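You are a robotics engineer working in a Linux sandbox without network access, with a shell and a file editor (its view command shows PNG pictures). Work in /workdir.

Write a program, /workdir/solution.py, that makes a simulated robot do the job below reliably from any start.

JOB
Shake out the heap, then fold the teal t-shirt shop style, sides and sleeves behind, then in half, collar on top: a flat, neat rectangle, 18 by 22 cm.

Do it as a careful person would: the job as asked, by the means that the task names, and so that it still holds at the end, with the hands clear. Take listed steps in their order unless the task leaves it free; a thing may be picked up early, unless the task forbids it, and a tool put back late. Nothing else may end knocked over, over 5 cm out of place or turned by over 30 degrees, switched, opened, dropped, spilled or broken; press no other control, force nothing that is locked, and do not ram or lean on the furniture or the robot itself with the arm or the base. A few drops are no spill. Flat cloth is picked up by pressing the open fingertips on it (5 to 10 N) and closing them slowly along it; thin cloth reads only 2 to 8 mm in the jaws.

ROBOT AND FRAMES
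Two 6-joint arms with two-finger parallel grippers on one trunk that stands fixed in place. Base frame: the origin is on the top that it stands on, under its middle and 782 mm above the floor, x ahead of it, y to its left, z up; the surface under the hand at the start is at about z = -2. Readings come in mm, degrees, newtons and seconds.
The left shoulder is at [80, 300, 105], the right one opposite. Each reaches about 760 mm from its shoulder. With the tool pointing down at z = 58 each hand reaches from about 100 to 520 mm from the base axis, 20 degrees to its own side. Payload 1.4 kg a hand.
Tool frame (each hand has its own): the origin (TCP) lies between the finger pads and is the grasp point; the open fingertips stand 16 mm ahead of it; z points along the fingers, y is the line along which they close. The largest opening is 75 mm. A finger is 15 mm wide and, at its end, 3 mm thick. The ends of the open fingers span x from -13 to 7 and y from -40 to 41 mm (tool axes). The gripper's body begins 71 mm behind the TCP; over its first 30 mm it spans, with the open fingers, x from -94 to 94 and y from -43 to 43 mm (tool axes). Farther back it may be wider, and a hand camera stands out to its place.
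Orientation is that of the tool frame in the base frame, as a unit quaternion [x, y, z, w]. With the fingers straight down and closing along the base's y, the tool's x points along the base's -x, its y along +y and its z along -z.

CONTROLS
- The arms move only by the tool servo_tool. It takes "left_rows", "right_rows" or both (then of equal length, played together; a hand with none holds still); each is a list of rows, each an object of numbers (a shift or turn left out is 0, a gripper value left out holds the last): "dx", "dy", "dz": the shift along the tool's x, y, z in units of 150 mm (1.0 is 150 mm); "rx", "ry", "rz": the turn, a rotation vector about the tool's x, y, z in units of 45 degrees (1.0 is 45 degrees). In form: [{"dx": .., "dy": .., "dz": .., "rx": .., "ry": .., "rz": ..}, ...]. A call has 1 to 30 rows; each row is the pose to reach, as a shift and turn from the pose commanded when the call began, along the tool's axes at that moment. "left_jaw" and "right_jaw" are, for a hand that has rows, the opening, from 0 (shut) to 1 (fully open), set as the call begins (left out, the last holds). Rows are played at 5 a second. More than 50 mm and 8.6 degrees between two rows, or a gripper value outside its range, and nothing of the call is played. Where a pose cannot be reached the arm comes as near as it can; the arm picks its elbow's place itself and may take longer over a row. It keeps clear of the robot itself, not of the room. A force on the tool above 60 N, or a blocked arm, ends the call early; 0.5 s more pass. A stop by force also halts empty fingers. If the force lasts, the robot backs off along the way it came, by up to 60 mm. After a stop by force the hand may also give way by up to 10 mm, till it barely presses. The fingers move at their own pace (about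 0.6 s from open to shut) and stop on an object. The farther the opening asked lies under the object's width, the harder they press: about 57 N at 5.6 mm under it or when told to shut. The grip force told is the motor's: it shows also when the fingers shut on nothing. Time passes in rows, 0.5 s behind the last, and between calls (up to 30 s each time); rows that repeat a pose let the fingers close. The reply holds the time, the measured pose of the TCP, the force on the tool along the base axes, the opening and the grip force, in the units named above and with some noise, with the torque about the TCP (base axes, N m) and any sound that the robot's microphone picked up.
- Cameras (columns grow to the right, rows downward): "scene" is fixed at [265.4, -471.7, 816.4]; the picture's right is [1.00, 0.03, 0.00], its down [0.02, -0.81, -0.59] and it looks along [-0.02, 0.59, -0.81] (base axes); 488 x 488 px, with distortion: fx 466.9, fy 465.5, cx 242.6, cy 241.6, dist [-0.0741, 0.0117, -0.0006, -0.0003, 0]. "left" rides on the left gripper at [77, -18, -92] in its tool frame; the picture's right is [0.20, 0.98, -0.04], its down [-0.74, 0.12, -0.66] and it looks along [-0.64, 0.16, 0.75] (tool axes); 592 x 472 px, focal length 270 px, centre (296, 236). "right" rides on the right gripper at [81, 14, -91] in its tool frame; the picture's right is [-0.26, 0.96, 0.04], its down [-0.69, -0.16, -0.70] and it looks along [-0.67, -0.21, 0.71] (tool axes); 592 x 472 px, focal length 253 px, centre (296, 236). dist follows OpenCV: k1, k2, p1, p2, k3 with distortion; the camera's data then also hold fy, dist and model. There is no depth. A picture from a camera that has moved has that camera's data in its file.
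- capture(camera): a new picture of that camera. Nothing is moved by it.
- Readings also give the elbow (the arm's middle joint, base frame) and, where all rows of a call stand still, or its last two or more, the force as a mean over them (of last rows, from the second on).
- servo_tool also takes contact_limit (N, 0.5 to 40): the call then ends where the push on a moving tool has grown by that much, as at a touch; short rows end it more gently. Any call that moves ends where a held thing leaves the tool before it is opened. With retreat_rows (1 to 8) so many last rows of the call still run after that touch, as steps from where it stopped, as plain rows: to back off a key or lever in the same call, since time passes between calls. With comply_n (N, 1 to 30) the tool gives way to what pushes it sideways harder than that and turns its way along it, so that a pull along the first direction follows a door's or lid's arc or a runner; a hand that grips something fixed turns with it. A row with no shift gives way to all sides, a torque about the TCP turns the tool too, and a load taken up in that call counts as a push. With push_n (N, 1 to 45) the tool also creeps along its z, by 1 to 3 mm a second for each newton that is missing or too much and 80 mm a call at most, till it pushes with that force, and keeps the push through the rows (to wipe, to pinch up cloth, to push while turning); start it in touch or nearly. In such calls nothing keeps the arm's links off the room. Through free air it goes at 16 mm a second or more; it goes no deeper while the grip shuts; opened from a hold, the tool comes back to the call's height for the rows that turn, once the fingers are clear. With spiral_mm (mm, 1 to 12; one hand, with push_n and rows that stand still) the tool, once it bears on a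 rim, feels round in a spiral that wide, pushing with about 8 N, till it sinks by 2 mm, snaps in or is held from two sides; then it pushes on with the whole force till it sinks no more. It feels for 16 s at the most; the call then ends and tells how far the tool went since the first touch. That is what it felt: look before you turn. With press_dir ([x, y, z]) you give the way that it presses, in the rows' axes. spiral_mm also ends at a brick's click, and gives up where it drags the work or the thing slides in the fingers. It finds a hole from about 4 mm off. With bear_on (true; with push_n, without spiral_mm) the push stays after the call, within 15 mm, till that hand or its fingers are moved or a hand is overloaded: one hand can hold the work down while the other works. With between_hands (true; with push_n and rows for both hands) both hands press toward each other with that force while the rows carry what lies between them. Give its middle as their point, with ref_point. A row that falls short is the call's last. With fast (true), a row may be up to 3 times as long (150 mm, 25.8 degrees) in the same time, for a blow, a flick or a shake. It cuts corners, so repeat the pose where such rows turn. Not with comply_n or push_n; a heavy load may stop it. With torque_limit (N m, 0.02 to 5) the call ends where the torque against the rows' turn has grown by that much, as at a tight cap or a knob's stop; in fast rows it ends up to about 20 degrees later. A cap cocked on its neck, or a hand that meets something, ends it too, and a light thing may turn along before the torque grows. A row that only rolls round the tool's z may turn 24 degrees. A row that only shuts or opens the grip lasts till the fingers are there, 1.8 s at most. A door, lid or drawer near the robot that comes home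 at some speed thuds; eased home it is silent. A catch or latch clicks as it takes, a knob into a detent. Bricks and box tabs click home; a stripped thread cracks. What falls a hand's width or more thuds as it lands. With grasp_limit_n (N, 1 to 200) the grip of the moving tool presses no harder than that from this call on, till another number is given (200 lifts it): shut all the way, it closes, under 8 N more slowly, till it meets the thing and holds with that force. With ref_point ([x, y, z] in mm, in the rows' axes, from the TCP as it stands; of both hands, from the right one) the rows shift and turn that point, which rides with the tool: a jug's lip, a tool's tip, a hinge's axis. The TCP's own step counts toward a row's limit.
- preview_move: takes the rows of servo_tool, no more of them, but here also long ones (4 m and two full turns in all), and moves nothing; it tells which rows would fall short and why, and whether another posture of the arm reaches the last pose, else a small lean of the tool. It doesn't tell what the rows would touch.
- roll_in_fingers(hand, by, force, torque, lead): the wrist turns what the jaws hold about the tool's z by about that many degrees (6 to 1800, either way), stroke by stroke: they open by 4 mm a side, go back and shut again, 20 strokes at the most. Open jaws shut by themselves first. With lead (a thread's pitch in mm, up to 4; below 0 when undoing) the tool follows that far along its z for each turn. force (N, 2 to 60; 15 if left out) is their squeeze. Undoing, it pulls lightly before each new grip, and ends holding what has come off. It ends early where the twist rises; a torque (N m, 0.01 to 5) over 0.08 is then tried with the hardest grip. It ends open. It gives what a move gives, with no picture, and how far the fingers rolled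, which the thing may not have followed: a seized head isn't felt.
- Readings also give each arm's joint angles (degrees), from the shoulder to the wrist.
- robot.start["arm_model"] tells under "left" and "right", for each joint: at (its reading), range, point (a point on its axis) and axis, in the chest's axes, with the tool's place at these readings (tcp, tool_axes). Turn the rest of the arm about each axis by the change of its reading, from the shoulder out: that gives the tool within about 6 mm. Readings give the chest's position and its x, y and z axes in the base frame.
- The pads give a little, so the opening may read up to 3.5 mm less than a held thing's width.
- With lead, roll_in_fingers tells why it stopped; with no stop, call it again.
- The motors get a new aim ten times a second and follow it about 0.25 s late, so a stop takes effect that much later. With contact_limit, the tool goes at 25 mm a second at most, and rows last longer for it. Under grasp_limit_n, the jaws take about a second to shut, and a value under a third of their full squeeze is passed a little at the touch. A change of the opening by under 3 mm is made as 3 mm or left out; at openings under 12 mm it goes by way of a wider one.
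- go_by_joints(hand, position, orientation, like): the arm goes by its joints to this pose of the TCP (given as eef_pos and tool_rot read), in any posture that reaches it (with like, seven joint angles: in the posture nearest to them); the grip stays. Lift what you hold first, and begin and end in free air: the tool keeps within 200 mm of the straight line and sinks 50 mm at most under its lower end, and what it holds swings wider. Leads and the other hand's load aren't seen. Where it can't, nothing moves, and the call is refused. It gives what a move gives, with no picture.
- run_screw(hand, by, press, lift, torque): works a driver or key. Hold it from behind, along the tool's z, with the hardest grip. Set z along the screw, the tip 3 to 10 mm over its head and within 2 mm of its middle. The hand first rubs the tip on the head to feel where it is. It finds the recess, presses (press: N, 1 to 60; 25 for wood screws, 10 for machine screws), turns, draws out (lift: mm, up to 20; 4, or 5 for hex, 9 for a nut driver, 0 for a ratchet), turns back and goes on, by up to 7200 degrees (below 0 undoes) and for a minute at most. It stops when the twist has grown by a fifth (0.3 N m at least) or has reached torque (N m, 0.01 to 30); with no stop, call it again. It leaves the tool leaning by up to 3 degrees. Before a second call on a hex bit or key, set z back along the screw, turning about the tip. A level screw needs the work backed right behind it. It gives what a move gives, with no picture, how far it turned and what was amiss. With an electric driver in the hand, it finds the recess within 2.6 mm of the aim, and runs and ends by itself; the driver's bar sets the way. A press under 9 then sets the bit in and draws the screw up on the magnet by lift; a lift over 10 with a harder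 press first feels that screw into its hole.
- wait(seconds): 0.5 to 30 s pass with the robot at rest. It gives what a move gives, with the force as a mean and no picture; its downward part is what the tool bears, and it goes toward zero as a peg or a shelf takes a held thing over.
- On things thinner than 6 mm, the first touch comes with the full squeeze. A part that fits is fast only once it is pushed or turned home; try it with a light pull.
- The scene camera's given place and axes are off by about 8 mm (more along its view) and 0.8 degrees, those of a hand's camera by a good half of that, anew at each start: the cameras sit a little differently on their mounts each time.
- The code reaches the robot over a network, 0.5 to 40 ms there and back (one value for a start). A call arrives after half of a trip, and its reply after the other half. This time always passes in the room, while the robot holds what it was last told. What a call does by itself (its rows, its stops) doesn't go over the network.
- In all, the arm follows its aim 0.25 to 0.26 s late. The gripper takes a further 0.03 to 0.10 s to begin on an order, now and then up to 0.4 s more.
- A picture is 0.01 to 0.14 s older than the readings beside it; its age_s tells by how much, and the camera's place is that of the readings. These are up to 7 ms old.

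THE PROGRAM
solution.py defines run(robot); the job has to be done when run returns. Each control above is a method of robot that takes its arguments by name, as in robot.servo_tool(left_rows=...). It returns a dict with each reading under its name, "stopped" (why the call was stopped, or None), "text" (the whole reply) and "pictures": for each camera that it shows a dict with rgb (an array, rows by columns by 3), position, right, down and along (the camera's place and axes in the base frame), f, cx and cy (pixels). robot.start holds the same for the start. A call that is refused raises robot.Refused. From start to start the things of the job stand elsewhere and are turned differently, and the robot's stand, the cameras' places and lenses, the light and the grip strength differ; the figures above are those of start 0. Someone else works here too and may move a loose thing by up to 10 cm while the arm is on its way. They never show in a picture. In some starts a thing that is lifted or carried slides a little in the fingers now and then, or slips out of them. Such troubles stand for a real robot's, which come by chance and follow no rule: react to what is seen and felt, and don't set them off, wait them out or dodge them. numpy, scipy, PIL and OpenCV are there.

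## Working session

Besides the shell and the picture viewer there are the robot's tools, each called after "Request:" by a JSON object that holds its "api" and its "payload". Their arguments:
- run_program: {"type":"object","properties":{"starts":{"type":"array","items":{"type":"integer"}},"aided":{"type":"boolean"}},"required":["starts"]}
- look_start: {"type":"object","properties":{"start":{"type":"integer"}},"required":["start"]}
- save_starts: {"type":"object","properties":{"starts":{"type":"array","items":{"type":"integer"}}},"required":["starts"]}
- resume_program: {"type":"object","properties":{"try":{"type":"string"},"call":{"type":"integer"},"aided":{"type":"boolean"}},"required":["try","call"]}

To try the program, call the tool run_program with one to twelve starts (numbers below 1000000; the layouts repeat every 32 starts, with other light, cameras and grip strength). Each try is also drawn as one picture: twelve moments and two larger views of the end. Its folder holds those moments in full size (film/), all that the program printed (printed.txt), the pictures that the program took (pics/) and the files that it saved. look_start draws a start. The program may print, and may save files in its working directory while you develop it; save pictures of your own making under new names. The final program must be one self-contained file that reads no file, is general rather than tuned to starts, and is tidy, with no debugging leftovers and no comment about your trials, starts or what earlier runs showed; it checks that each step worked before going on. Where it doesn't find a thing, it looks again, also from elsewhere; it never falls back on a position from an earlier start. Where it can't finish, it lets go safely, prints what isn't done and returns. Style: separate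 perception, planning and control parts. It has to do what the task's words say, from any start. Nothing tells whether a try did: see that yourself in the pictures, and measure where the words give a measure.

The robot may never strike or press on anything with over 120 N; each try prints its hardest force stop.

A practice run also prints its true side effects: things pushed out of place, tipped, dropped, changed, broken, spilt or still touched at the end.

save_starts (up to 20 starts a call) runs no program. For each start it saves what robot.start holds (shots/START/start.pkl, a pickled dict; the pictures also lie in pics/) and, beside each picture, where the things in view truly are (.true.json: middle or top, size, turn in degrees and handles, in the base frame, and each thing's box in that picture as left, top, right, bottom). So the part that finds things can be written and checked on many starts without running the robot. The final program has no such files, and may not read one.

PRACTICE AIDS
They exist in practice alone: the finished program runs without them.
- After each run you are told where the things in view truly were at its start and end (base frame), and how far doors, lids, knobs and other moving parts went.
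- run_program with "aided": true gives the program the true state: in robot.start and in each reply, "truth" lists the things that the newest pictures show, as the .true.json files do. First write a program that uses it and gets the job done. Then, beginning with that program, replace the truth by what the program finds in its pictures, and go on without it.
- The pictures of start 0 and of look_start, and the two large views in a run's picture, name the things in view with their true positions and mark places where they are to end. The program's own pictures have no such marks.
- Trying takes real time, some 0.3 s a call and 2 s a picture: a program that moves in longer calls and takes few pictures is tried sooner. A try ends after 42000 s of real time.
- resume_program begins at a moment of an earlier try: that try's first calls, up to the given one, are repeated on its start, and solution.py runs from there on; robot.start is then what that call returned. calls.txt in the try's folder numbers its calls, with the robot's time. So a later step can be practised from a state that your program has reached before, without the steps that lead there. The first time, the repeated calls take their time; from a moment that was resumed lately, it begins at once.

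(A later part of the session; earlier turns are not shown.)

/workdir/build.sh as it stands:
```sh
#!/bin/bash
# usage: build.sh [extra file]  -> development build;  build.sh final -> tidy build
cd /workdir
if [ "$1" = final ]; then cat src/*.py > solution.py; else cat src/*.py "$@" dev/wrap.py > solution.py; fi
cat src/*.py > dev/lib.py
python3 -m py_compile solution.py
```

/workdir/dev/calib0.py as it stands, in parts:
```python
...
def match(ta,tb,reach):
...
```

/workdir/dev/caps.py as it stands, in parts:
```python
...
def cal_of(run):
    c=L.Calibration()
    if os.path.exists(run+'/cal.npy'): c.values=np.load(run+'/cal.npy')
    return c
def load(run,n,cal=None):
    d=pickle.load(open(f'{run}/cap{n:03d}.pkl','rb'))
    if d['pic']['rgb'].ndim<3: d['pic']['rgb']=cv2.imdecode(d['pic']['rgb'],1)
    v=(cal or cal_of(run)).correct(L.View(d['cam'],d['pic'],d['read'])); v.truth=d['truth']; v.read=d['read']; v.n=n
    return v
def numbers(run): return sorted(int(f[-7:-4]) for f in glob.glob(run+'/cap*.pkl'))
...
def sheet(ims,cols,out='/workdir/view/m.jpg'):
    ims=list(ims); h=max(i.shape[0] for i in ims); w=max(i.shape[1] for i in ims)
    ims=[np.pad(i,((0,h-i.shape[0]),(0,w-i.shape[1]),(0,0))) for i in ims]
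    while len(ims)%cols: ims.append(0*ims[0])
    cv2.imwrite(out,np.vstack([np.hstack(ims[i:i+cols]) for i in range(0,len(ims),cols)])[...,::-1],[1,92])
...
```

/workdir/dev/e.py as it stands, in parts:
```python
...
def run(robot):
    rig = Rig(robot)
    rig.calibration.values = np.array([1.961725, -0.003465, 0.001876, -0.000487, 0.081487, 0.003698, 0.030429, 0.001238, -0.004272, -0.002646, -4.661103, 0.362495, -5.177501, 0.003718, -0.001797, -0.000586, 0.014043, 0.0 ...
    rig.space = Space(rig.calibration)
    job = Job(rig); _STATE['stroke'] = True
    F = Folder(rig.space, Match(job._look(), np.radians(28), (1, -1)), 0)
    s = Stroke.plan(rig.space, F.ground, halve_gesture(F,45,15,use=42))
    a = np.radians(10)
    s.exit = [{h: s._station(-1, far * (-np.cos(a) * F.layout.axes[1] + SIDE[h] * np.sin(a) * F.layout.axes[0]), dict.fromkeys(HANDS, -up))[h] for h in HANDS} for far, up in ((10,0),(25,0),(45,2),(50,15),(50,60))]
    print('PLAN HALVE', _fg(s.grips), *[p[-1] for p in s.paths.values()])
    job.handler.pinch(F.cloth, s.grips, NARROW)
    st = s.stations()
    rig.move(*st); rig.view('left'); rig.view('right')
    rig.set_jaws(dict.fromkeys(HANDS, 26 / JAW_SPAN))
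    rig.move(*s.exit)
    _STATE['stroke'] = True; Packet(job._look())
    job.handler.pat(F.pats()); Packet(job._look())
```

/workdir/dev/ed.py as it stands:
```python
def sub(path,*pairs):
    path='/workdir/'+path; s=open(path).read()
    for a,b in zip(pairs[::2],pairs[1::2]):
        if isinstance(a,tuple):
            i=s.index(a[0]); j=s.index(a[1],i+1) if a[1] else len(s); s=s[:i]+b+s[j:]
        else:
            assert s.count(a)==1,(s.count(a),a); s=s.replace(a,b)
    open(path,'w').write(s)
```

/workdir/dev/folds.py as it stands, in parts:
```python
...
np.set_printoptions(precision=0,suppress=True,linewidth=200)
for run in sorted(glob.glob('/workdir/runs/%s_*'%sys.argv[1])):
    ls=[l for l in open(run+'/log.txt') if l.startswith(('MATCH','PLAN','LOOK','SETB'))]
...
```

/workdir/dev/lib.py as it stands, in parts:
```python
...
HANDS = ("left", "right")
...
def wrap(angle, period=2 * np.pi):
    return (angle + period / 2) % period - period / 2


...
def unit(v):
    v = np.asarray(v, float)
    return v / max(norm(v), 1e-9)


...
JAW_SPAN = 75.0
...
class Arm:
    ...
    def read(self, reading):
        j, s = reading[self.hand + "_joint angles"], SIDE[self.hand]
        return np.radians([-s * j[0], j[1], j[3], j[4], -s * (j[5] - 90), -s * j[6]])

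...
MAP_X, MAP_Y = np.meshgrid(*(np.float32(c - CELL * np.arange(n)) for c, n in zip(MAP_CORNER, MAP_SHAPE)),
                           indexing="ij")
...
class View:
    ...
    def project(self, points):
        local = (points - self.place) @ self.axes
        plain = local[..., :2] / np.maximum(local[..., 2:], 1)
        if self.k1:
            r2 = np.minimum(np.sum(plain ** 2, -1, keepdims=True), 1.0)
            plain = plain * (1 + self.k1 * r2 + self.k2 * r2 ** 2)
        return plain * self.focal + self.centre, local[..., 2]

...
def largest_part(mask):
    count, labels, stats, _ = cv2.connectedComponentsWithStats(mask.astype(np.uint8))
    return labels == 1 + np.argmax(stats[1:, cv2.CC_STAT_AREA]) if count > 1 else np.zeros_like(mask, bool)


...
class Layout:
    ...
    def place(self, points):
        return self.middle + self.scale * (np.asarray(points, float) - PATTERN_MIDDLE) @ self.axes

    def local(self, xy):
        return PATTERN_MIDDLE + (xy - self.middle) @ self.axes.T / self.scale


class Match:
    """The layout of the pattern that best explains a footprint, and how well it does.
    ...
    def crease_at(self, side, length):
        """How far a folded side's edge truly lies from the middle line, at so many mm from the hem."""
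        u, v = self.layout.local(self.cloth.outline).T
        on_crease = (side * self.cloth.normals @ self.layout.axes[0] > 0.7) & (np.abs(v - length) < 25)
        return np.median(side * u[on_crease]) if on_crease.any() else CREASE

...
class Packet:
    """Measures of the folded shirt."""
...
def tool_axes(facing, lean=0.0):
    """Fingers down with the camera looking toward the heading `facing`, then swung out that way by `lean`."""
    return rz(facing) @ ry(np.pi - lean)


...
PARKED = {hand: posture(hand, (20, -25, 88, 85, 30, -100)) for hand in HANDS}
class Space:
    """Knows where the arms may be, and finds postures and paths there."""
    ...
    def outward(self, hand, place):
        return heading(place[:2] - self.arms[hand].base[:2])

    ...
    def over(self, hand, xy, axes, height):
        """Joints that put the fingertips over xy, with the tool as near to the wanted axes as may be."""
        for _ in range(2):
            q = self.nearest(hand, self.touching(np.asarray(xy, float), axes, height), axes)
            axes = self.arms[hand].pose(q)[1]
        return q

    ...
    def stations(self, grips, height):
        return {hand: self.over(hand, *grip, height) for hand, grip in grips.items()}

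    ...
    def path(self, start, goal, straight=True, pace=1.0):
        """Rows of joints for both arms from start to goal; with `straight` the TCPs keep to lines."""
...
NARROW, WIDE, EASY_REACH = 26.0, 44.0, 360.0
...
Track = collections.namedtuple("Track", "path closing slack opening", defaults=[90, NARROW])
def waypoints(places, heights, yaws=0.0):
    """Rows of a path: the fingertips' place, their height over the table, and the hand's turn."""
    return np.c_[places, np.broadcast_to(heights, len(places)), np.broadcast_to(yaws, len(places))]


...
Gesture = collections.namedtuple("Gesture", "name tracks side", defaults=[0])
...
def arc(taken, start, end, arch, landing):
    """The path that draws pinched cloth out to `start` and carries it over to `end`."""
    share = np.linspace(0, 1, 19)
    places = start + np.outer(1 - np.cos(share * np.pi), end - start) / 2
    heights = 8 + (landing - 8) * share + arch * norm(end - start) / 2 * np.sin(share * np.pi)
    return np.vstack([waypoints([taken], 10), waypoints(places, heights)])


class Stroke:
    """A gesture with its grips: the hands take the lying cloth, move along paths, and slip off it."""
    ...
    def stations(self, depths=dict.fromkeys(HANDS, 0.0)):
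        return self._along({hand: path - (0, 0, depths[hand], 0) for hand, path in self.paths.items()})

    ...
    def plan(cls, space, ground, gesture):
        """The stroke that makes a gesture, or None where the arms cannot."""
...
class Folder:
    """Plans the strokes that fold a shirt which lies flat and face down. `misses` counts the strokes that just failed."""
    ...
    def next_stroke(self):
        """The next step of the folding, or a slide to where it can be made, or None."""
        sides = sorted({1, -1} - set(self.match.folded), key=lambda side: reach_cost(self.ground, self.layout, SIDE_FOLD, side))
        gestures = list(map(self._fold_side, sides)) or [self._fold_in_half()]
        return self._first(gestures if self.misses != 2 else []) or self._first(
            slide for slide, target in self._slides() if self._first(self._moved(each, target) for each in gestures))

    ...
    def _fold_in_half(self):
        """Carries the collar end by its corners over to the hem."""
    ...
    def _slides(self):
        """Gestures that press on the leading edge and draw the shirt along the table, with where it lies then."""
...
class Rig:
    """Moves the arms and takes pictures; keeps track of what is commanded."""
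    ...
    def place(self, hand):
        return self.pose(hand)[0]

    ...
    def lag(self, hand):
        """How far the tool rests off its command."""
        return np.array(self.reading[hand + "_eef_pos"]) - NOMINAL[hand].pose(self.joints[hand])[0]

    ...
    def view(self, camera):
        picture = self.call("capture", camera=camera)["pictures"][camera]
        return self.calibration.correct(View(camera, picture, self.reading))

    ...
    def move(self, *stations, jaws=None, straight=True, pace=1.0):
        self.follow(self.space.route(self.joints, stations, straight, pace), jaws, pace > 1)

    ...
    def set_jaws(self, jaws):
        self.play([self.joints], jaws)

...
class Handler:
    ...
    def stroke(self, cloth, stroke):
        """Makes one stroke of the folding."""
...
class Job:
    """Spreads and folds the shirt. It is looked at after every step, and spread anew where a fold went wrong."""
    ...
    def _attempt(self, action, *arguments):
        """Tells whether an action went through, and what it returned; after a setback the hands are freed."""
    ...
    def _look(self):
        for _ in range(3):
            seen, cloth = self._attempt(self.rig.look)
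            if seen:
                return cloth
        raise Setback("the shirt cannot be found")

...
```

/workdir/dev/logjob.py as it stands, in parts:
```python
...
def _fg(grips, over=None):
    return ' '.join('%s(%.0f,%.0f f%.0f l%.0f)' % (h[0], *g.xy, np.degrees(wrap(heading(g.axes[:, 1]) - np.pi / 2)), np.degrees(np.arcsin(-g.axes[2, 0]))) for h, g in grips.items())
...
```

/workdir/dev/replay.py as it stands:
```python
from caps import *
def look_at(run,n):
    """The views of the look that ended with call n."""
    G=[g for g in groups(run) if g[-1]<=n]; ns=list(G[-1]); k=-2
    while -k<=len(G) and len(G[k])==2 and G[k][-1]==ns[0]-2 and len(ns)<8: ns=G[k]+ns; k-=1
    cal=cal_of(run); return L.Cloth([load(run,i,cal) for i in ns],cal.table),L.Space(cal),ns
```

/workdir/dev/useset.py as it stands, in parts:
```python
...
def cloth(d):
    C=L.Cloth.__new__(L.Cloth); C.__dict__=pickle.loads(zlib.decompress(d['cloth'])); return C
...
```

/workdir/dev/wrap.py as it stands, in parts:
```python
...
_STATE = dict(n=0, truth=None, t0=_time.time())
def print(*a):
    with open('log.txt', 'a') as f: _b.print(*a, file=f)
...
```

View /workdir/view/m.jpg

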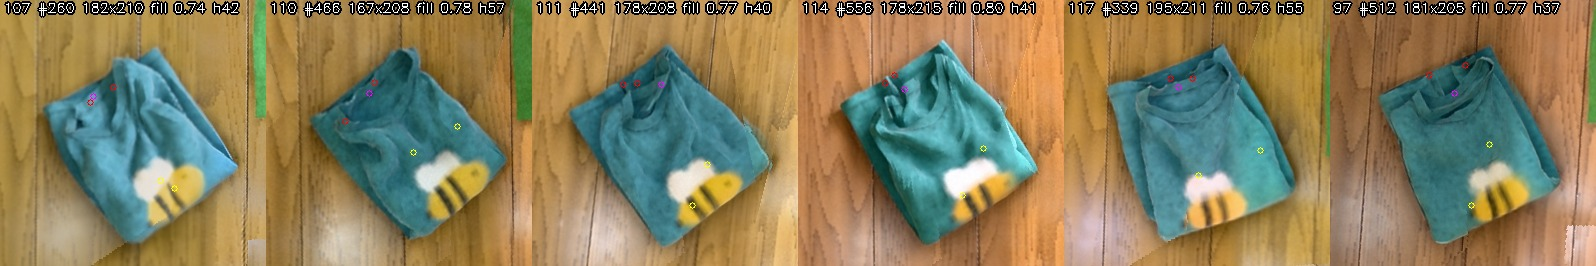

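```bash
cd /workdir/dev && cat > halve.py <<'E'


# ---------------- experiment: the last fold ----------------
def glide(taken, start, end, prof):
    s, h = np.array(prof, float).T
    share = (1 - np.cos(np.linspace(0, 1, 19) * np.pi * 0.85)) / (1 - np.cos(np.pi * 0.85))
    return np.vstack([waypoints([taken], 10), waypoints(start + np.outer(share, end - start), np.interp(share, s, h))])
GLIDE = [(0, 8), (0.03, 45), (0.12, 100), (0.3, 150), (0.45, 150), (0.8, 50), (0.92, 22), (1, 18)]
def halve_gesture(F, phi, slack, inset=10, spread=3, landing=18, arch=0.6, use=42, k=1.3, prof=None, half=None):
    layout, hemward = F.layout, -F.layout.axes[1]
    u, v = layout.local(F.cloth.outline).T
    hem, top = (F.cloth.outline @ hemward)[[np.argmin(np.abs(u) + np.abs(v)), np.argmax(v)]]
    collar_end, hem_end = (np.array([side * F.match.crease_at(side, at) for side in (1, -1)]) for at in (375, 35))
    tracks = []
    for side in (1, -1):
        out = side * layout.axes[0]
        closing = np.cos(np.radians(phi)) * hemward - np.sin(np.radians(phi)) * out
        corner = F.cloth.outline[np.argmax(side * u * k + v)]
        if half: corner = F.cloth.outline[np.argmin(np.abs(u - collar_end.mean() - side * half) + 1e3 * (v < 300))]
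        taken = corner + inset * unit(hemward - k * out)
        start = taken + spread * out
        travel = hem + top - 2 * taken @ hemward - use
        end = start + travel * hemward + (hem_end.mean() - collar_end.mean()) * layout.axes[0]
        tracks.append(Track(glide(taken, start, end, prof) if prof else arc(taken, start, end, arch, landing), closing, slack))
    return Gesture("halve", tracks)
E
cat > mkh.py <<'E'
# mkh.py 'gesture expr' [extra statements]: experiment for the cached strips
import sys,re,numpy as np,os
CASES=[('035_start132',218,51),('035_start145',239,45),('035_start152',211,21)]
rows=[]
for run,n,h in CASES:
    t=[float(m.group(2)) for m in re.finditer(r'  #(\d+) t([\d.]+)',open('/workdir/runs/%s/log.txt'%run).read()) if int(m.group(1))<=n][-1]
    rows.append((t,h,np.load('/workdir/runs/%s/cal.npy'%run).round(6).tolist()))
open('/workdir/dev/e.py','w').write(open('/workdir/dev/halve.py').read()+'''
%s
def run(robot):
    rig = Rig(robot)
    t, h, cal = min(%r, key=lambda r: abs(r[0] - robot.start['t']))
    rig.calibration.values = np.array(cal); rig.space = Space(rig.calibration)
    job = Job(rig); Folder._fold_in_half = lambda F: %s
    for _ in range(5):
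        _STATE['stroke'] = True
        F = Folder(rig.space, Match(job._look(), np.radians(h), (1, -1)), 0); s = F.next_stroke()
        if s.name == 'slide': job.handler.stroke(F.cloth, s); continue
        print('PLAN HALVE', _fg(s.grips), *[p[-1] for p in s.paths.values()]); print('NOTE', [F.layout.local(g.xy) for g in s.grips.values()])
        if job._attempt(job.handler.pinch, F.cloth, s.grips, NARROW)[0]: break
    st = s.stations()
    for part in (st[:10], st[10:15], st[15:]):
        rig.move(*part); rig.view('scene')
    rig.view('left'); rig.view('right')
    rig.set_jaws(dict.fromkeys(HANDS, 26 / JAW_SPAN))
    rig.move(*s.exit)
    _STATE['stroke'] = True; Packet(job._look())
'''%(sys.argv[2] if len(sys.argv)>2 else '',rows,sys.argv[1]))
os.system('cd /workdir; ./build.sh dev/logjob.py dev/e.py')
E
python3 mkh.py 'halve_gesture(F,53,30,prof=GLIDE)'; python3 - <<'E'
import sys; sys.argv=['x','035','[]']
from feash import *
for run,n,h in [('035_start132',218,51),('035_start145',239,45)]:
    C,S,_=look_at('/workdir/runs/'+run,n); F=L.Folder(S,L.Match(C,np.radians(h),(1,-1)),0); s=L.Stroke.plan(S,F.ground,L.halve_gesture(F,53,30,prof=L.GLIDE)); print([F.layout.local(g.xy) for g in s.grips.values()], s.paths['left'][:,2].round())
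E
cat afterhalve.sh
```

```text
[array([ 65.5, 408.8]), array([-58.4, 407.8])] [ 10.   8.  15.  36.  58.  82. 105. 121. 139. 150. 150. 141. 118.  96.  75.  54.  38.  25.  20.  18.]
[array([ 56.5, 409.4]), array([-62.6, 398.7])] [ 10.   8.  15.  36.  58.  82. 105. 121. 139. 150. 150. 141. 118.  96.  75.  54.  38.  25.  20.  18.]
#!/bin/bash
# afterhalve.sh NEW OLD
cd /workdir/dev; cp ../runs/$2/cal.npy ../runs/$1/; grep -vE "^MATCH" ../runs/$1/log.txt | awk '/PLAN HALVE/{p=7} /^  #/{if(p-->0) print; next} {print}' | cut -d'|' -f1 | cut -c1-120
python3 - <<E
import sys; sys.argv=['zoom.py','4','400','$1:-2+']
import os; os.environ['H']='150'
s=open('zoom.py').read().replace('sheet(ims,cols)','')
exec(s)
N=[int(l.split()[1]) for l in open(run+'/log.txt') if l.startswith('LOOK')]
cs=sorted(int(f[-7:-4]) for f in glob.glob(run+'/cap*.pkl')); cal=cal_of(run)
for n in [n for n in cs if N[0]+3<n<N[1]][:2]: ims.append(cv2.resize(load(run,n,cal).rgb[40:440,96:496],(400,400)))
sheet(ims,4)
E
```

Request:
{"api": "resume_program", "payload": {"try": "035_start132", "call": 218, "aided": true}}

```text
start 132: the program ran to its end; ended at 328 s after 30 calls; force stops 0; side effects: none; picture: runs/036_start132/film.png
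truly, at the start (base frame, mm): teal t-shirt middle [359.0, 353.0, 28.0], its own corners (two of the hem, then the upper outer ends) [[377.0, 428.0, -1.0], [373.0, 396.0, 11.0], [285.0, 428.0, -1.0], [441.0, 324.0, -1.0]], the middle of its top edge [259.0, 316.0, 2.0], 19% lying open; green napkin middle [644.0, -104.0, -2.0], its own corners [[793.0, -224.0, -2.0], [767.0, 35.0, -1.0], [505.0, 13.0, -2.0], [531.0, -246.0, -1.0]], 100% lying open; bean bowl middle [722.0, 194.0, 23.0], turned 152.0 degrees
truly, at the end (base frame, mm): teal t-shirt middle [405.0, 108.0, 10.0], its own corners (two of the hem, then the upper outer ends) [[472.0, 227.0, 4.0], [494.0, 203.0, 8.0], [449.0, 61.0, 12.0], [291.0, 97.0, 20.0]], the middle of its top edge [445.0, 178.0, 13.0], 30% lying open; green napkin middle [644.0, -104.0, -2.0], its own corners [[793.0, -224.0, -2.0], [767.0, 35.0, -1.0], [505.0, 12.0, -2.0], [531.0, -246.0, -1.0]], 100% lying open; bean bowl middle [722.0, 194.0, 23.0], turned 152.0 degrees
truly, parts that move: coffee mill crank turns from 0 (shut) to 360 (open) degrees: -0 at the start, -0 to -0 on the way, -0 at the end; coffee mill drawer slides from 0 (shut) to 75 (open) mm: 0 at the start, 0 to 0 on the way, 0 at the end; lantern crank turns from 0 (shut) to 360 (open) degrees: 0 at the start, 0 to 0 on the way, 0 at the end
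```

Request:
{"api": "resume_program", "payload": {"try": "035_start145", "call": 239, "aided": true}}

```text
start 145: the program ran to its end; ended at 366 s after 36 calls; force stops 0; side effects: none; picture: runs/037_start145/film.png
truly, at the start (base frame, mm): teal t-shirt middle [259.0, 299.0, 20.0], its own corners (two of the hem, then the upper outer ends) [[288.0, 362.0, 9.0], [217.0, 342.0, -7.0], [157.0, 276.0, -7.0], [305.0, 383.0, -7.0]], the middle of its top edge [244.0, 206.0, 4.0], 20% lying open; green napkin middle [474.0, -249.0, -7.0], its own corners [[603.0, -390.0, -7.0], [617.0, -130.0, -7.0], [354.0, -113.0, -7.0], [340.0, -372.0, -7.0]], 100% lying open; bean bowl middle [644.0, 130.0, 18.0], turned 130.0 degrees; lemon half middle [693.0, -180.0, 8.0], turned 55.0 degrees; lantern switch middle [788.0, -356.0, 24.0], turned to 0.0 degrees (shut 0.0, open 60.0); wind-up lantern middle [781.0, -426.0, 67.0], turned 174.0 degrees; near right chair middle [500.0, 264.0, -261.0], turned -2.0 degrees
truly, at the end (base frame, mm): teal t-shirt middle [471.0, 167.0, 7.0], its own corners (two of the hem, then the upper outer ends) [[512.0, 274.0, 8.0], [555.0, 242.0, 11.0], [440.0, 167.0, 18.0], [471.0, 143.0, -3.0]], the middle of its top edge [492.0, 192.0, 35.0], 26% lying open; green napkin middle [457.0, -250.0, -7.0], its own corners [[591.0, -387.0, -7.0], [595.0, -126.0, -7.0], [332.0, -119.0, -7.0], [328.0, -379.0, -7.0]], 100% lying open
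truly, parts that move: lantern switch turns from 0 (shut) to 60 (open) degrees: 0 at the start, 0 to 0 on the way, 0 at the end; lantern crank turns from 0 (shut) to 360 (open) degrees: 0 at the start, 0 to 0 on the way, 0 at the end; coffee mill crank turns from 0 (shut) to 360 (open) degrees: 0 at the start, 0 to 0 on the way, 0 at the end; coffee mill drawer slides from 0 (shut) to 75 (open) mm: 0 at the start, 0 to 0 on the way, 0 at the end
```

```bash
ls /workdir/runs | tail -3
```

```text
035_start155
036_start132
037_start145
```

```bash
cd /workdir/dev && cat > afterh.py <<'E'
# afterh.py NNN...: the stroke's pictures
import sys,os,shutil,glob
runs=[glob.glob('/workdir/runs/%s_*'%a)[0] for a in sys.argv[1:]]; allims=[]
os.environ['H']='170'
for R in runs:
    shutil.copy('/workdir/runs/035_start%s/cal.npy'%R.split('start')[1],R)
    p=0
    for l in open(R+'/log.txt'):
        if l.startswith('PLAN HALVE'): p=0
        p+=l.startswith('  #')
        if not l.startswith(('  #','LOOK')) or l.startswith('  #') and ' w0.0 r' not in l and p in(4,5) and os.environ.get('W'): print(l.split('|')[0][:130].rstrip())
    sys.argv=['zoom.py','5','320',os.path.basename(R)+':-1']
    exec(open('zoom.py').read().replace('sheet(ims,cols)',''))
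    cal=cal_of(R); V=[load(R,n,cal) for n in numbers(R)]; k=[i for i,v in enumerate(V) if v.camera=='scene']
    for i in k[-3:]:
        v=V[i]; c=v.project(np.r_[C.middle,50][None])[0][0].astype(int); allims.append(cv2.resize(v.rgb[max(c[1]-80,0):c[1]+80,c[0]-80:c[0]+80],(266,266),interpolation=cv2.INTER_CUBIC))
    for v in V[k[-1]+1:k[-1]+3]: allims.append(cv2.resize(v.rgb[:,60:532],(266,266)))
    allims.append(cv2.resize(ims[0],(266,266)))
sheet(allims,6)
E
python3 afterh.py 036 037
```

```text
MATCH 8 a0.52 c0.97 f8 D(333,33,51) +- k0.997 [83.8 89.8 89.5 87.1 84.9] [84.8 87.6 88.4 90.5 83.9]
PLAN HALVE l(160,-75 f-62 l38) r(259,-153 f14 l20) [368.9 188.6  18.    0. ] [471.2 105.5  18.    0. ]
NOTE [array([ 67.1, 407.8]), array([-59. , 406.9])]
NOTE packet 197x239 fill 0.93 front 1
MATCH 8 a0.51 c0.96 f14 D(363,72,46) +- k0.996 [88.2 89.9 88.9 86.8 76.1] [86.9 90.6 90.2 86.2 81.8]
PLAN HALVE l(188,-30 f-67 l38) r(268,-103 f24 l-10) [425.  220.4  18.    0. ] [504.  137.4  18.    0. ]
NOTE [array([ 53.8, 411.7]), array([-55.2, 407.8])]
NOTE packet 201x209 fill 0.93 front 1
```

View /workdir/view/m.jpg

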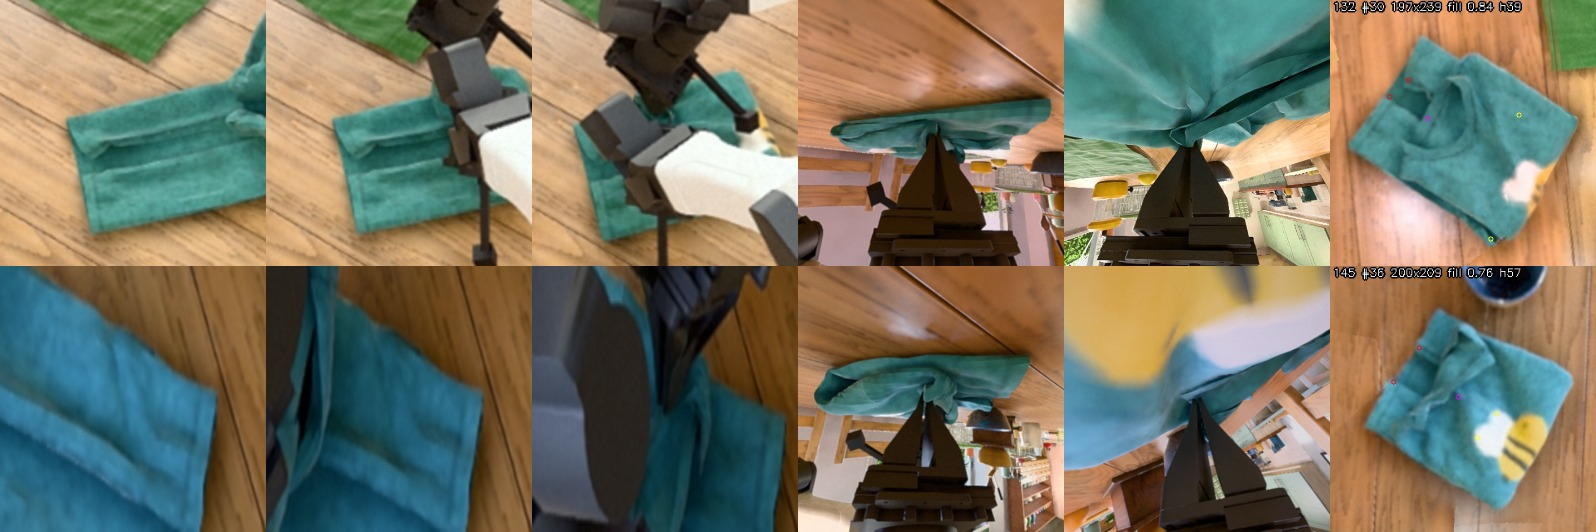

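```bash
cd /workdir/dev && python3 mkh.py 'halve_gesture(F,10,30,inset=13,use=34,half=68,k=0.5)'
```

```text
(no output)
```

Request:
{"api": "resume_program", "payload": {"try": "035_start132", "call": 218, "aided": true}}

```text
start 132: the program ran to its end; ended at 329 s after 30 calls; force stops 0; side effects: none; picture: runs/038_start132/film.png
truly, at the start (base frame, mm): teal t-shirt middle [359.0, 353.0, 28.0], its own corners (two of the hem, then the upper outer ends) [[377.0, 428.0, -1.0], [373.0, 396.0, 11.0], [285.0, 428.0, -1.0], [441.0, 324.0, -1.0]], the middle of its top edge [259.0, 316.0, 2.0], 19% lying open; green napkin middle [644.0, -104.0, -2.0], its own corners [[793.0, -224.0, -2.0], [767.0, 35.0, -1.0], [505.0, 13.0, -2.0], [531.0, -246.0, -1.0]], 100% lying open; bean bowl middle [722.0, 194.0, 23.0], turned 152.0 degrees
truly, at the end (base frame, mm): teal t-shirt middle [383.0, 99.0, 11.0], its own corners (two of the hem, then the upper outer ends) [[459.0, 197.0, 5.0], [482.0, 171.0, 8.0], [407.0, 66.0, 13.0], [383.0, 78.0, 9.0]], the middle of its top edge [439.0, 174.0, 16.0], 28% lying open; green napkin middle [644.0, -104.0, -2.0], its own corners [[793.0, -224.0, -2.0], [767.0, 35.0, -1.0], [505.0, 12.0, -2.0], [531.0, -246.0, -1.0]], 100% lying open; bean bowl middle [722.0, 194.0, 23.0], turned 152.0 degrees
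truly, parts that move: coffee mill drawer slides from 0 (shut) to 75 (open) mm: 0 at the start, 0 to 0 on the way, 0 at the end; coffee mill crank turns from 0 (shut) to 360 (open) degrees: -0 at the start, -0 to -0 on the way, -0 at the end
```

Request:
{"api": "resume_program", "payload": {"try": "035_start145", "call": 239, "aided": true}}

```text
start 145: the program ran to its end; ended at 385 s after 46 calls; force stops 0; side effects: none; picture: runs/039_start145/film.png
truly, at the start (base frame, mm): teal t-shirt middle [259.0, 299.0, 20.0], its own corners (two of the hem, then the upper outer ends) [[288.0, 362.0, 9.0], [217.0, 342.0, -7.0], [157.0, 276.0, -7.0], [305.0, 383.0, -7.0]], the middle of its top edge [244.0, 206.0, 4.0], 20% lying open; green napkin middle [474.0, -249.0, -7.0], its own corners [[603.0, -390.0, -7.0], [617.0, -130.0, -7.0], [354.0, -113.0, -7.0], [340.0, -372.0, -7.0]], 100% lying open; bean bowl middle [644.0, 130.0, 18.0], turned 130.0 degrees; lemon half middle [693.0, -180.0, 8.0], turned 55.0 degrees; lantern switch middle [788.0, -356.0, 24.0], turned to 0.0 degrees (shut 0.0, open 60.0); wind-up lantern middle [781.0, -426.0, 67.0], turned 174.0 degrees; near right chair middle [500.0, 264.0, -261.0], turned -2.0 degrees
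truly, at the end (base frame, mm): teal t-shirt middle [438.0, 135.0, 6.0], its own corners (two of the hem, then the upper outer ends) [[491.0, 253.0, 9.0], [533.0, 219.0, 10.0], [391.0, 133.0, 4.0], [459.0, 82.0, 0.0]], the middle of its top edge [486.0, 178.0, 37.0], 28% lying open; green napkin middle [457.0, -250.0, -7.0], its own corners [[591.0, -387.0, -7.0], [595.0, -126.0, -7.0], [332.0, -119.0, -7.0], [328.0, -379.0, -7.0]], 100% lying open; bean bowl middle [642.0, 135.0, 18.0], turned 128.0 degrees; lantern crank middle [746.0, -423.0, 178.0], turned to 0.0 degrees (shut 0.0, open 360.0); lemon half middle [693.0, -180.0, 8.0], turned 55.0 degrees
truly, parts that move: lantern switch turns from 0 (shut) to 60 (open) degrees: 0 at the start, 0 to 0 on the way, 0 at the end; lantern crank turns from 0 (shut) to 360 (open) degrees: 0 at the start, 0 to 0 on the way, 0 at the end; coffee mill crank turns from 0 (shut) to 360 (open) degrees: 0 at the start, 0 to 0 on the way, 0 at the end; coffee mill drawer slides from 0 (shut) to 75 (open) mm: 0 at the start, 0 to 0 on the way, 0 at the end
```

```bash
cd /workdir/dev; python3 afterh.py 038 039
```

```text
MATCH 8 a0.52 c0.97 f8 D(333,33,51) +- k0.999 [84.  90.2 90.4 86.8 84.9] [85.  88.  88.6 91.3 84.9]
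PLAN HALVE l(163,-78 f-64 l38) r(266,-151 f121 l38) [378.3 194.9  18.    0. ] [476.8 107.1  18.    0. ]
NOTE [array([ 63.5, 408.3]), array([-62.3, 401.3])]
NOTE packet 186x226 fill 0.96 front 1
MATCH 8 a0.52 c0.96 f14 D(364,72,46) +- k0.996 [88.6 89.8 89.  86.8 76.6] [87.1 90.6 89.5 87.2 80.7]
PLAN HALVE l(192,-16 f-54 l38) r(285,-99 f116 l38) [417.1 221.8  18.    0. ] [506.  126.6  18.    0. ]
NOTE [array([ 60.8, 398.8]), array([-63.7, 393. ])]
Setback: the cloth is not in the fingers
SETBACK the cloth is not in the fingers pinch/check_held
MATCH 23 a0.52 c0.96 f15 D(362,70,46) +- k0.999 [88.6 90.9 88.2 85.3 74.6] [87.7 90.4 89.1 86.6 78.4]
PLAN HALVE l(193,-17 f-54 l38) r(284,-101 f116 l38) [414.6 217.8  18.    0. ] [505.4 124.3  18.    0. ]
NOTE [array([ 59.8, 395.4]), array([-64.6, 391.9])]
NOTE packet 187x225 fill 0.94 front 1
```

View /workdir/view/m.jpg

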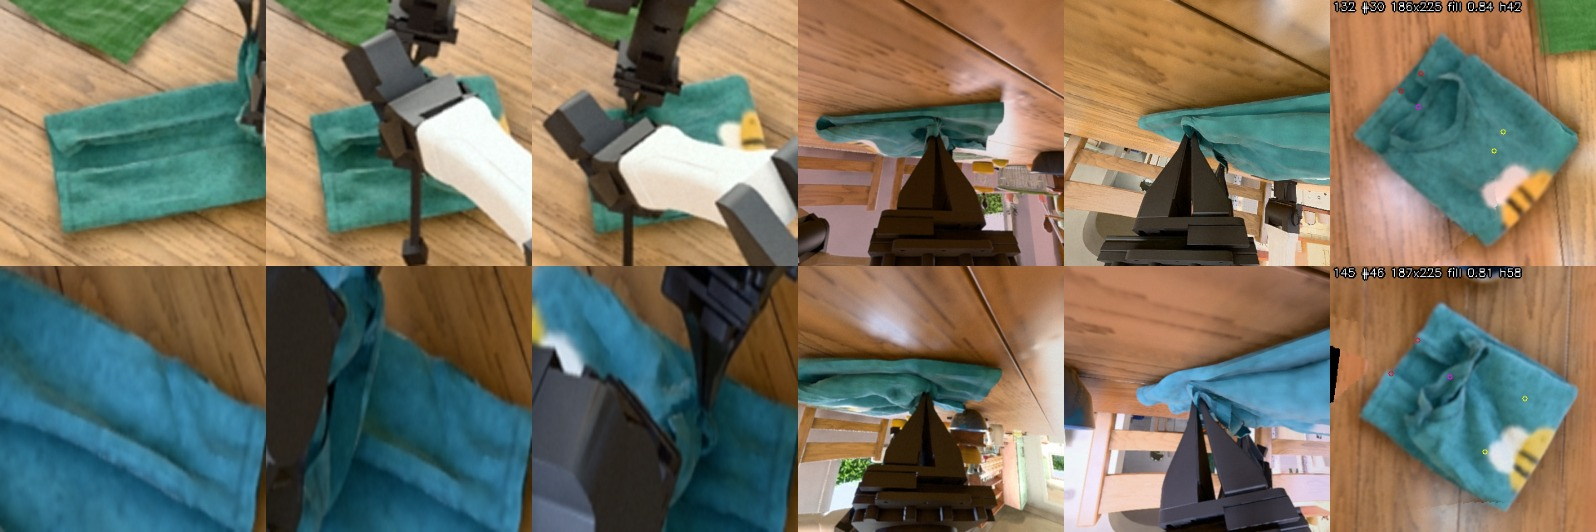

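```bash
cd /workdir/dev && python3 - <<'E'
import ed
ed.sub('dev/mkh.py',("    for part in","    rig.set_jaws"),"    rig.move(*st)\n","    _STATE['stroke'] = True; Packet(job._look())\n","    _STATE['stroke'] = True; Packet(job._look())\n    after(job, F)\n")
E
cat >> halve.py <<'E'
def sweep(job, F, prof, opening=60, lean=45, hand='right'):
    rig, S = job.rig, job.space; c = rig.cloth
    u, v = F.layout.local(c.outline).T; u0, v0 = (u.min() + u.max()) / 2, v.min()
    xy = F.layout.place((u0, v0 + 60)); out = S.outward(hand, xy)
    axes = tool_axes(out + np.clip(wrap(F.layout.hemward - out), -0.4, 0.4), np.radians(lean))
    st = [{hand: S.over(hand, F.layout.place((u0, v0 + a)), axes, h)} for a, h in prof]
    rig.travel({**PARKED, **st[0]}, {hand: opening / JAW_SPAN}); rig.move(*st[1:3]); print('NOTE lag', rig.lag(hand)); rig.view(hand); rig.move(*st[3:])
    _STATE['stroke'] = True; Packet(job._look())
E
cat > afterh.py <<'E'
# afterh.py NNN...: the looks after the stroke
import sys,os,shutil,glob
runs=[glob.glob('/workdir/runs/%s_*'%a)[0] for a in sys.argv[2:]]; K=int(sys.argv[1])
os.environ['H']='170'
for R in runs:
    shutil.copy('/workdir/runs/035_start%s/cal.npy'%R.split('start')[1],R)
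    for l in open(R+'/log.txt'):
        if not l.startswith(('  #','LOOK','MATCH')): print(l.split('|')[0][:130].rstrip())
sys.argv=['zoom.py',str(K),str(min(1600//K,320))]+[os.path.basename(R)+':-%d+'%K for R in runs]
exec(open('zoom.py').read())
E
python3 mkh.py 'halve_gesture(F,53,30,use=50)' 'def after(job, F):
    for h in (34, 24, 15): sweep(job, F, [(125, 90), (120, 50), (110, h), (85, h), (60, h - 2), (35, h - 5), (10, h - 7), (-15, h - 7), (-25, 70)])'
```

```text
(no output)
```

Request:
{"api": "resume_program", "payload": {"try": "035_start132", "call": 218, "aided": true}}

```text
start 132: the program ran to its end; ended at 361 s after 55 calls; force stops 0; side effects: none; picture: runs/040_start132/film.png
truly, at the start (base frame, mm): teal t-shirt middle [359.0, 353.0, 28.0], its own corners (two of the hem, then the upper outer ends) [[377.0, 428.0, -1.0], [373.0, 396.0, 11.0], [285.0, 428.0, -1.0], [441.0, 324.0, -1.0]], the middle of its top edge [259.0, 316.0, 2.0], 19% lying open; green napkin middle [644.0, -104.0, -2.0], its own corners [[793.0, -224.0, -2.0], [767.0, 35.0, -1.0], [505.0, 13.0, -2.0], [531.0, -246.0, -1.0]], 100% lying open; bean bowl middle [722.0, 194.0, 23.0], turned 152.0 degrees
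truly, at the end (base frame, mm): teal t-shirt middle [481.0, 204.0, 11.0], its own corners (two of the hem, then the upper outer ends) [[517.0, 295.0, 4.0], [541.0, 279.0, 5.0], [533.0, 208.0, 7.0], [509.0, 190.0, 6.0]], the middle of its top edge [521.0, 311.0, 4.0], 26% lying open; green napkin middle [644.0, -104.0, -2.0], its own corners [[793.0, -224.0, -2.0], [767.0, 35.0, -1.0], [505.0, 12.0, -2.0], [531.0, -246.0, -1.0]], 100% lying open; bean bowl middle [722.0, 194.0, 23.0], turned 152.0 degrees
truly, parts that move: coffee mill drawer slides from 0 (shut) to 75 (open) mm: 0 at the start, 0 to 0 on the way, 0 at the end; coffee mill crank turns from 0 (shut) to 360 (open) degrees: -0 at the start, -0 to -0 on the way, -0 at the end
```

Request:
{"api": "resume_program", "payload": {"try": "035_start145", "call": 239, "aided": true}}

```text
start 145: the program ran to its end; ended at 377 s after 39 calls; force stops 0; side effects: none; picture: runs/041_start145/film.png
truly, at the start (base frame, mm): teal t-shirt middle [259.0, 299.0, 20.0], its own corners (two of the hem, then the upper outer ends) [[288.0, 362.0, 9.0], [217.0, 342.0, -7.0], [157.0, 276.0, -7.0], [305.0, 383.0, -7.0]], the middle of its top edge [244.0, 206.0, 4.0], 20% lying open; green napkin middle [474.0, -249.0, -7.0], its own corners [[603.0, -390.0, -7.0], [617.0, -130.0, -7.0], [354.0, -113.0, -7.0], [340.0, -372.0, -7.0]], 100% lying open; bean bowl middle [644.0, 130.0, 18.0], turned 130.0 degrees; lemon half middle [693.0, -180.0, 8.0], turned 55.0 degrees; lantern switch middle [788.0, -356.0, 24.0], turned to 0.0 degrees (shut 0.0, open 60.0); wind-up lantern middle [781.0, -426.0, 67.0], turned 174.0 degrees; near right chair middle [500.0, 264.0, -261.0],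 turned -2.0 degrees
truly, at the end (base frame, mm): teal t-shirt middle [484.0, 179.0, 5.0], its own corners (two of the hem, then the upper outer ends) [[511.0, 273.0, 0.0], [555.0, 241.0, 5.0], [449.0, 192.0, 4.0], [513.0, 171.0, -3.0]], the middle of its top edge [536.0, 286.0, -6.0], 28% lying open; green napkin middle [457.0, -250.0, -7.0], its own corners [[591.0, -387.0, -7.0], [595.0, -126.0, -7.0], [332.0, -119.0, -7.0], [328.0, -379.0, -7.0]], 100% lying open
truly, parts that move: lantern switch turns from 0 (shut) to 60 (open) degrees: 0 at the start, 0 to 0 on the way, 0 at the end; lantern crank turns from 0 (shut) to 360 (open) degrees: 0 at the start, 0 to 0 on the way, 0 at the end; coffee mill crank turns from 0 (shut) to 360 (open) degrees: 0 at the start, 0 to 0 on the way, 0 at the end; coffee mill drawer slides from 0 (shut) to 75 (open) mm: 0 at the start, 0 to 0 on the way, 0 at the end
^^^^^^^^^^^^^^^^^^^^^^^^^^^^^^^^^^^^^^^^^^
  File "solution.py", line 725, in over
    q = self.nearest(hand, self.touching(np.asarray(xy, float), axes, height), axes)
  File "solution.py", line 712, in nearest
    raise Setback("a place is out of reach")
<run_path>.Setback: a place is out of reach
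```

```bash
cd /workdir/dev; python3 afterh.py 4 040 041
```

```text
PLAN HALVE l(162,-82 f-77 l38) r(263,-152 f29 l10) [372.6 184.5  18.    0. ] [467.7  97.1  18.    0. ]
NOTE [array([ 61.9, 412.5]), array([-61.2, 404. ])]
NOTE packet 190x214 fill 0.94 front 1
NOTE lag [-2.5 -0.4 -0.9]
NOTE packet 190x219 fill 0.93 front 1
NOTE lag [ 0.  -0.   2.6]
NOTE packet 190x221 fill 0.93 front 1
NOTE lag [-0.4 -1.7  3.3]
NOTE packet 190x221 fill 0.93 front 1
PLAN HALVE l(188,-28 f-67 l38) r(277,-104 f24 l0) [417.4 214.4  18.    0. ] [499.  122.6  18.    0. ]
NOTE [array([ 55.4, 410. ]), array([-61.5, 401.5])]
NOTE packet 194x197 fill 0.94 front 1
NOTE lag [-0.6 -1.5  1.3]
NOTE packet 196x230 fill 0.92 front 1
Traceback (most recent call last):
  File "solution.py", line 1885, in run
    try: _run(_Logged(robot))
         ~~~~^^^^^^^^^^^^^^^^
  File "solution.py", line 1843, in run
    after(job, F)
    ~~~~~^^^^^^^^
  File "solution.py", line 1826, in after
    for h in (34, 24, 15): sweep(job, F, [(125, 90), (120, 50), (110, h), (85, h), (60, h - 2), (35, h - 5), (10, h - 7), (-15, h
                           ~~~~~^^^^^^^^^^^^^^^^^^^^^^^^^^^^^^^^^^^^^^^^^^^^^^^^^^^^^^^^^^^^^^^^^^^^^^^^^^^^^^^^^^^^^^^^^^^^^^^^^^
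  File "solution.py", line 1821, in sweep
    st = [{hand: S.over(hand, F.layout.place((u0, v0 + a)), axes, h)} for a, h in prof]
                 ~~~~~~^^^^^^^^^^^^^^^^^^^^^^^^^^^^^^^^^^^^^^^^^^^^^
  File "solution.py", line 725, in over
    q = self.nearest(hand, self.touching(np.asarray(xy, float), axes, height), axes)
  File "solution.py", line 712, in nearest
    raise Setback("a place is out of reach")
<run_path>.Setback: a place is out of reach
```

View /workdir/view/m.jpg

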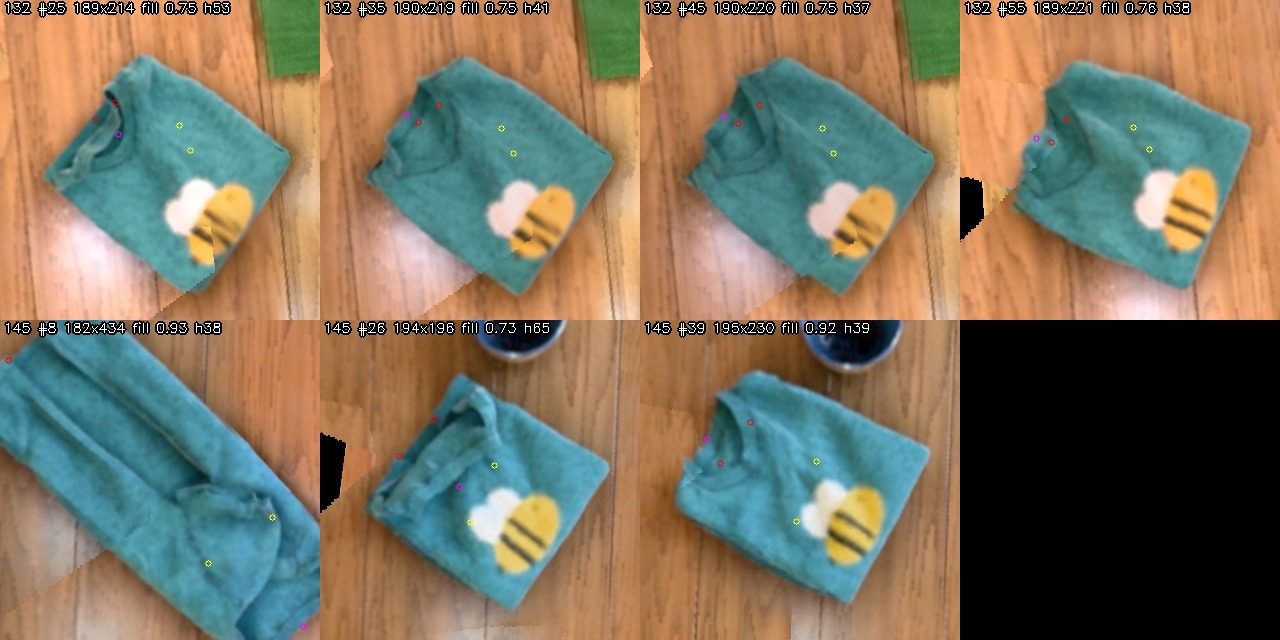

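```bash
cd /workdir/dev && cat > napkin.py <<'E'
# napkin.py run...: the napkin's near edge and left edge over the looks
from replay import *
for pat in sys.argv[1:]:
  for run in sorted(glob.glob('/workdir/runs/'+pat)):
    o=run.split('start')[1]+':'; prev=None; plan=''
    for l in open(run+'/log.txt'):
        if l.startswith('PLAN'): plan=l.split()[1]
        if l.startswith('LOOK'):
            n=int(l.split()[1]); C,S,_=look_at(run,n); m=L.largest_part(C.others&~C.standing)
            band=m&(np.abs(L.MAP_Y+240)<25)
            if not band.any(): continue
            x=np.percentile(L.MAP_X[band],1)
            if prev is not None and abs(x-prev)>3: o+=' #%d %s %+.0f'%(n,plan,x-prev)
            prev=x
    print(o,flush=True)
E
python3 napkin.py 035_start134 035_start145 035_start155 032_start118; grep -E "PLAN" ../runs/035_start145/log.txt | cut -c1-140 | sed -n 5,24p
```

```text
134: #113 ends<(400,80,-140) -4 #324 PAT +4 #389 ends<(400,120,-140) -4 #411 corn<(390,-30,155) +36 #434 side<(360,-70,105) +28 #456 hem>(330,40,25) -106 #478 shou<(340,-10,45) -4
145: #154 side<(420,-40,-70) -18 #362 side<(360,-20,-70) -26
155: #41 heap +4 #104 corn<(390,30,-155) +50 #127 hem>(300,50,30) -50 #304 SIDE- +6
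118: #106 corn<(390,-50,150) +9 #134 side<(410,-70,150) +90 #155 hem>(300,70,40) -127 #201 shou<(350,-40,55) +26 #222 hem>(370,-40,55) +18 #250 shou<(330,120,25) -44 #358 side<(360,-40,50) +14 #382 corn<(380,-40,150) -12
PLAN hem<(400,30,-160) l(469,196 f44 l10) r(496,-80 f-36 l10)
PLAN side<(420,-40,-70) l(481,202 f-43 l10) r(149,73 f153 l10)
PLAN shou<(290,70,15) l(495,99 f-17 l30) r(274,81 f60 l38)
PLAN SIDE- l(517,15 f-24 l20) r(284,-160 f66 l30) [482.7 104.8  10.    0. ] [194.5  71.2  14.    0. ]
PLAN SLIDE l(475,96 f-68 l10) r(174,-24 f112 l10) [530.4  62.3   0.    0.3] [ 281.8 -146.2    0.     0.3]
PLAN SIDE+ l(393,235 f41 l10) r(135,115 f86 l20) [459.5 160.   10.    0. ] [299.4 -77.4  14.    0. ]
PLAN SLIDE l(486,119 f-48 l10) r(243,-98 f132 l10) [485.9 205.9   0.    0.1] [255.1 -24.9   0.    0.1]
PLAN HALVE l(188,-27 f-68 l38) r(280,-102 f24 l10) [422.6 219.   18.    0. ] [503.6 124.3  18.    0. ]
PLAN PAT r(433,213 f54 l45)
PLAN heap l(404,99 f45 l10)
PLAN end l(209,37 f-120 l10)
PLAN end r(263,-155 f80 l10)
PLAN corn<(360,70,-155) l(197,189 f-81 l0) r(385,83 f54 l20)
PLAN side<(360,-20,-70) l(415,232 f-12 l10) r(112,75 f132 l10)
PLAN shou<(280,50,15) l(432,139 f-10 l10) r(207,90 f45 l38)
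PLAN SIDE- l(512,-45 f-44 l38) r(248,-169 f16 l10) [483.7  51.9  10.    0. ] [195.7   7.7  14.    0. ]
PLAN SLIDE l(482,44 f-72 l20) r(168,-56 f108 l10) [533.2  12.3   0.    0.2] [ 247.7 -152.5    0.     0.2]
PLAN SIDE+ l(450,197 f29 l10) r(155,143 f74 l30) [490.  124.4  10.    0. ] [286.2 -92.9  14.    0. ]
PLAN HALVE l(149,-49 f-98 l38) r(220,-165 f-7 l10) [436.4 123.2  18.    0. ] [505.1  -1.1  18.    0. ]
PLAN PAT r(453,104 f46 l45)
```

```bash
cd /workdir/dev && grep -h -A1 "MATCH 224" ../runs/035_start141/log.txt | cut -c1-150; grep -h "MATCH 195" ../runs/035_start153/log.txt; python3 - <<'E'
import sys; sys.argv=['x','035','[]']
from feash import *
for run,n,h in [('035_start141',224,55),('035_start153',195,45)]:
    C,S,_=look_at('/workdir/runs/'+run,n); F=L.Folder(S,L.Match(C,np.radians(h),(1,-1)),0); g=F._fold_in_half(); print(F.layout.middle,np.degrees(F.layout.hemward),[F.layout.local(t.path[0,:2]) for t in g.tracks], F.next_stroke(), len(list(F._slides())))
E
H=270 python3 zoom.py 5 320 035_start131:173,189 035_start141:208,224 035_start153:160,177,195,421,445 035_start136:257
```

```text
MATCH 224 a0.52 c0.96 f16 D(327,30,55) -+ k1.001 [88.4 93.5 90.  85.4 72.8] [92.4 92.3 89.4 83.8 78. ]
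  #225 t303.3 w2744 l[272 128 362] F[0 -0 2] w0.0 r[271 -129 359] F[0 1 0] w0.0 | [418 231 16][470 174 7][240 -24 13][319 -72 18][203 -137 -8] 0.52 36
MATCH 195 a0.48 c0.94 f17 D(365,21,45) -+ k0.964 [83.5 85.2 81.6 82.5 80.7] [82.5 84.9 80.6 85.7 80.2]
[327.1  30. ] 55.674637574185766 [array([ 53.1, 414.3]), array([-47.3, 412.3])] None 8
[365.   20.6] 45.40725123834337 [array([ 61.5, 423. ]), array([-31.9, 437.4])] None 8
```

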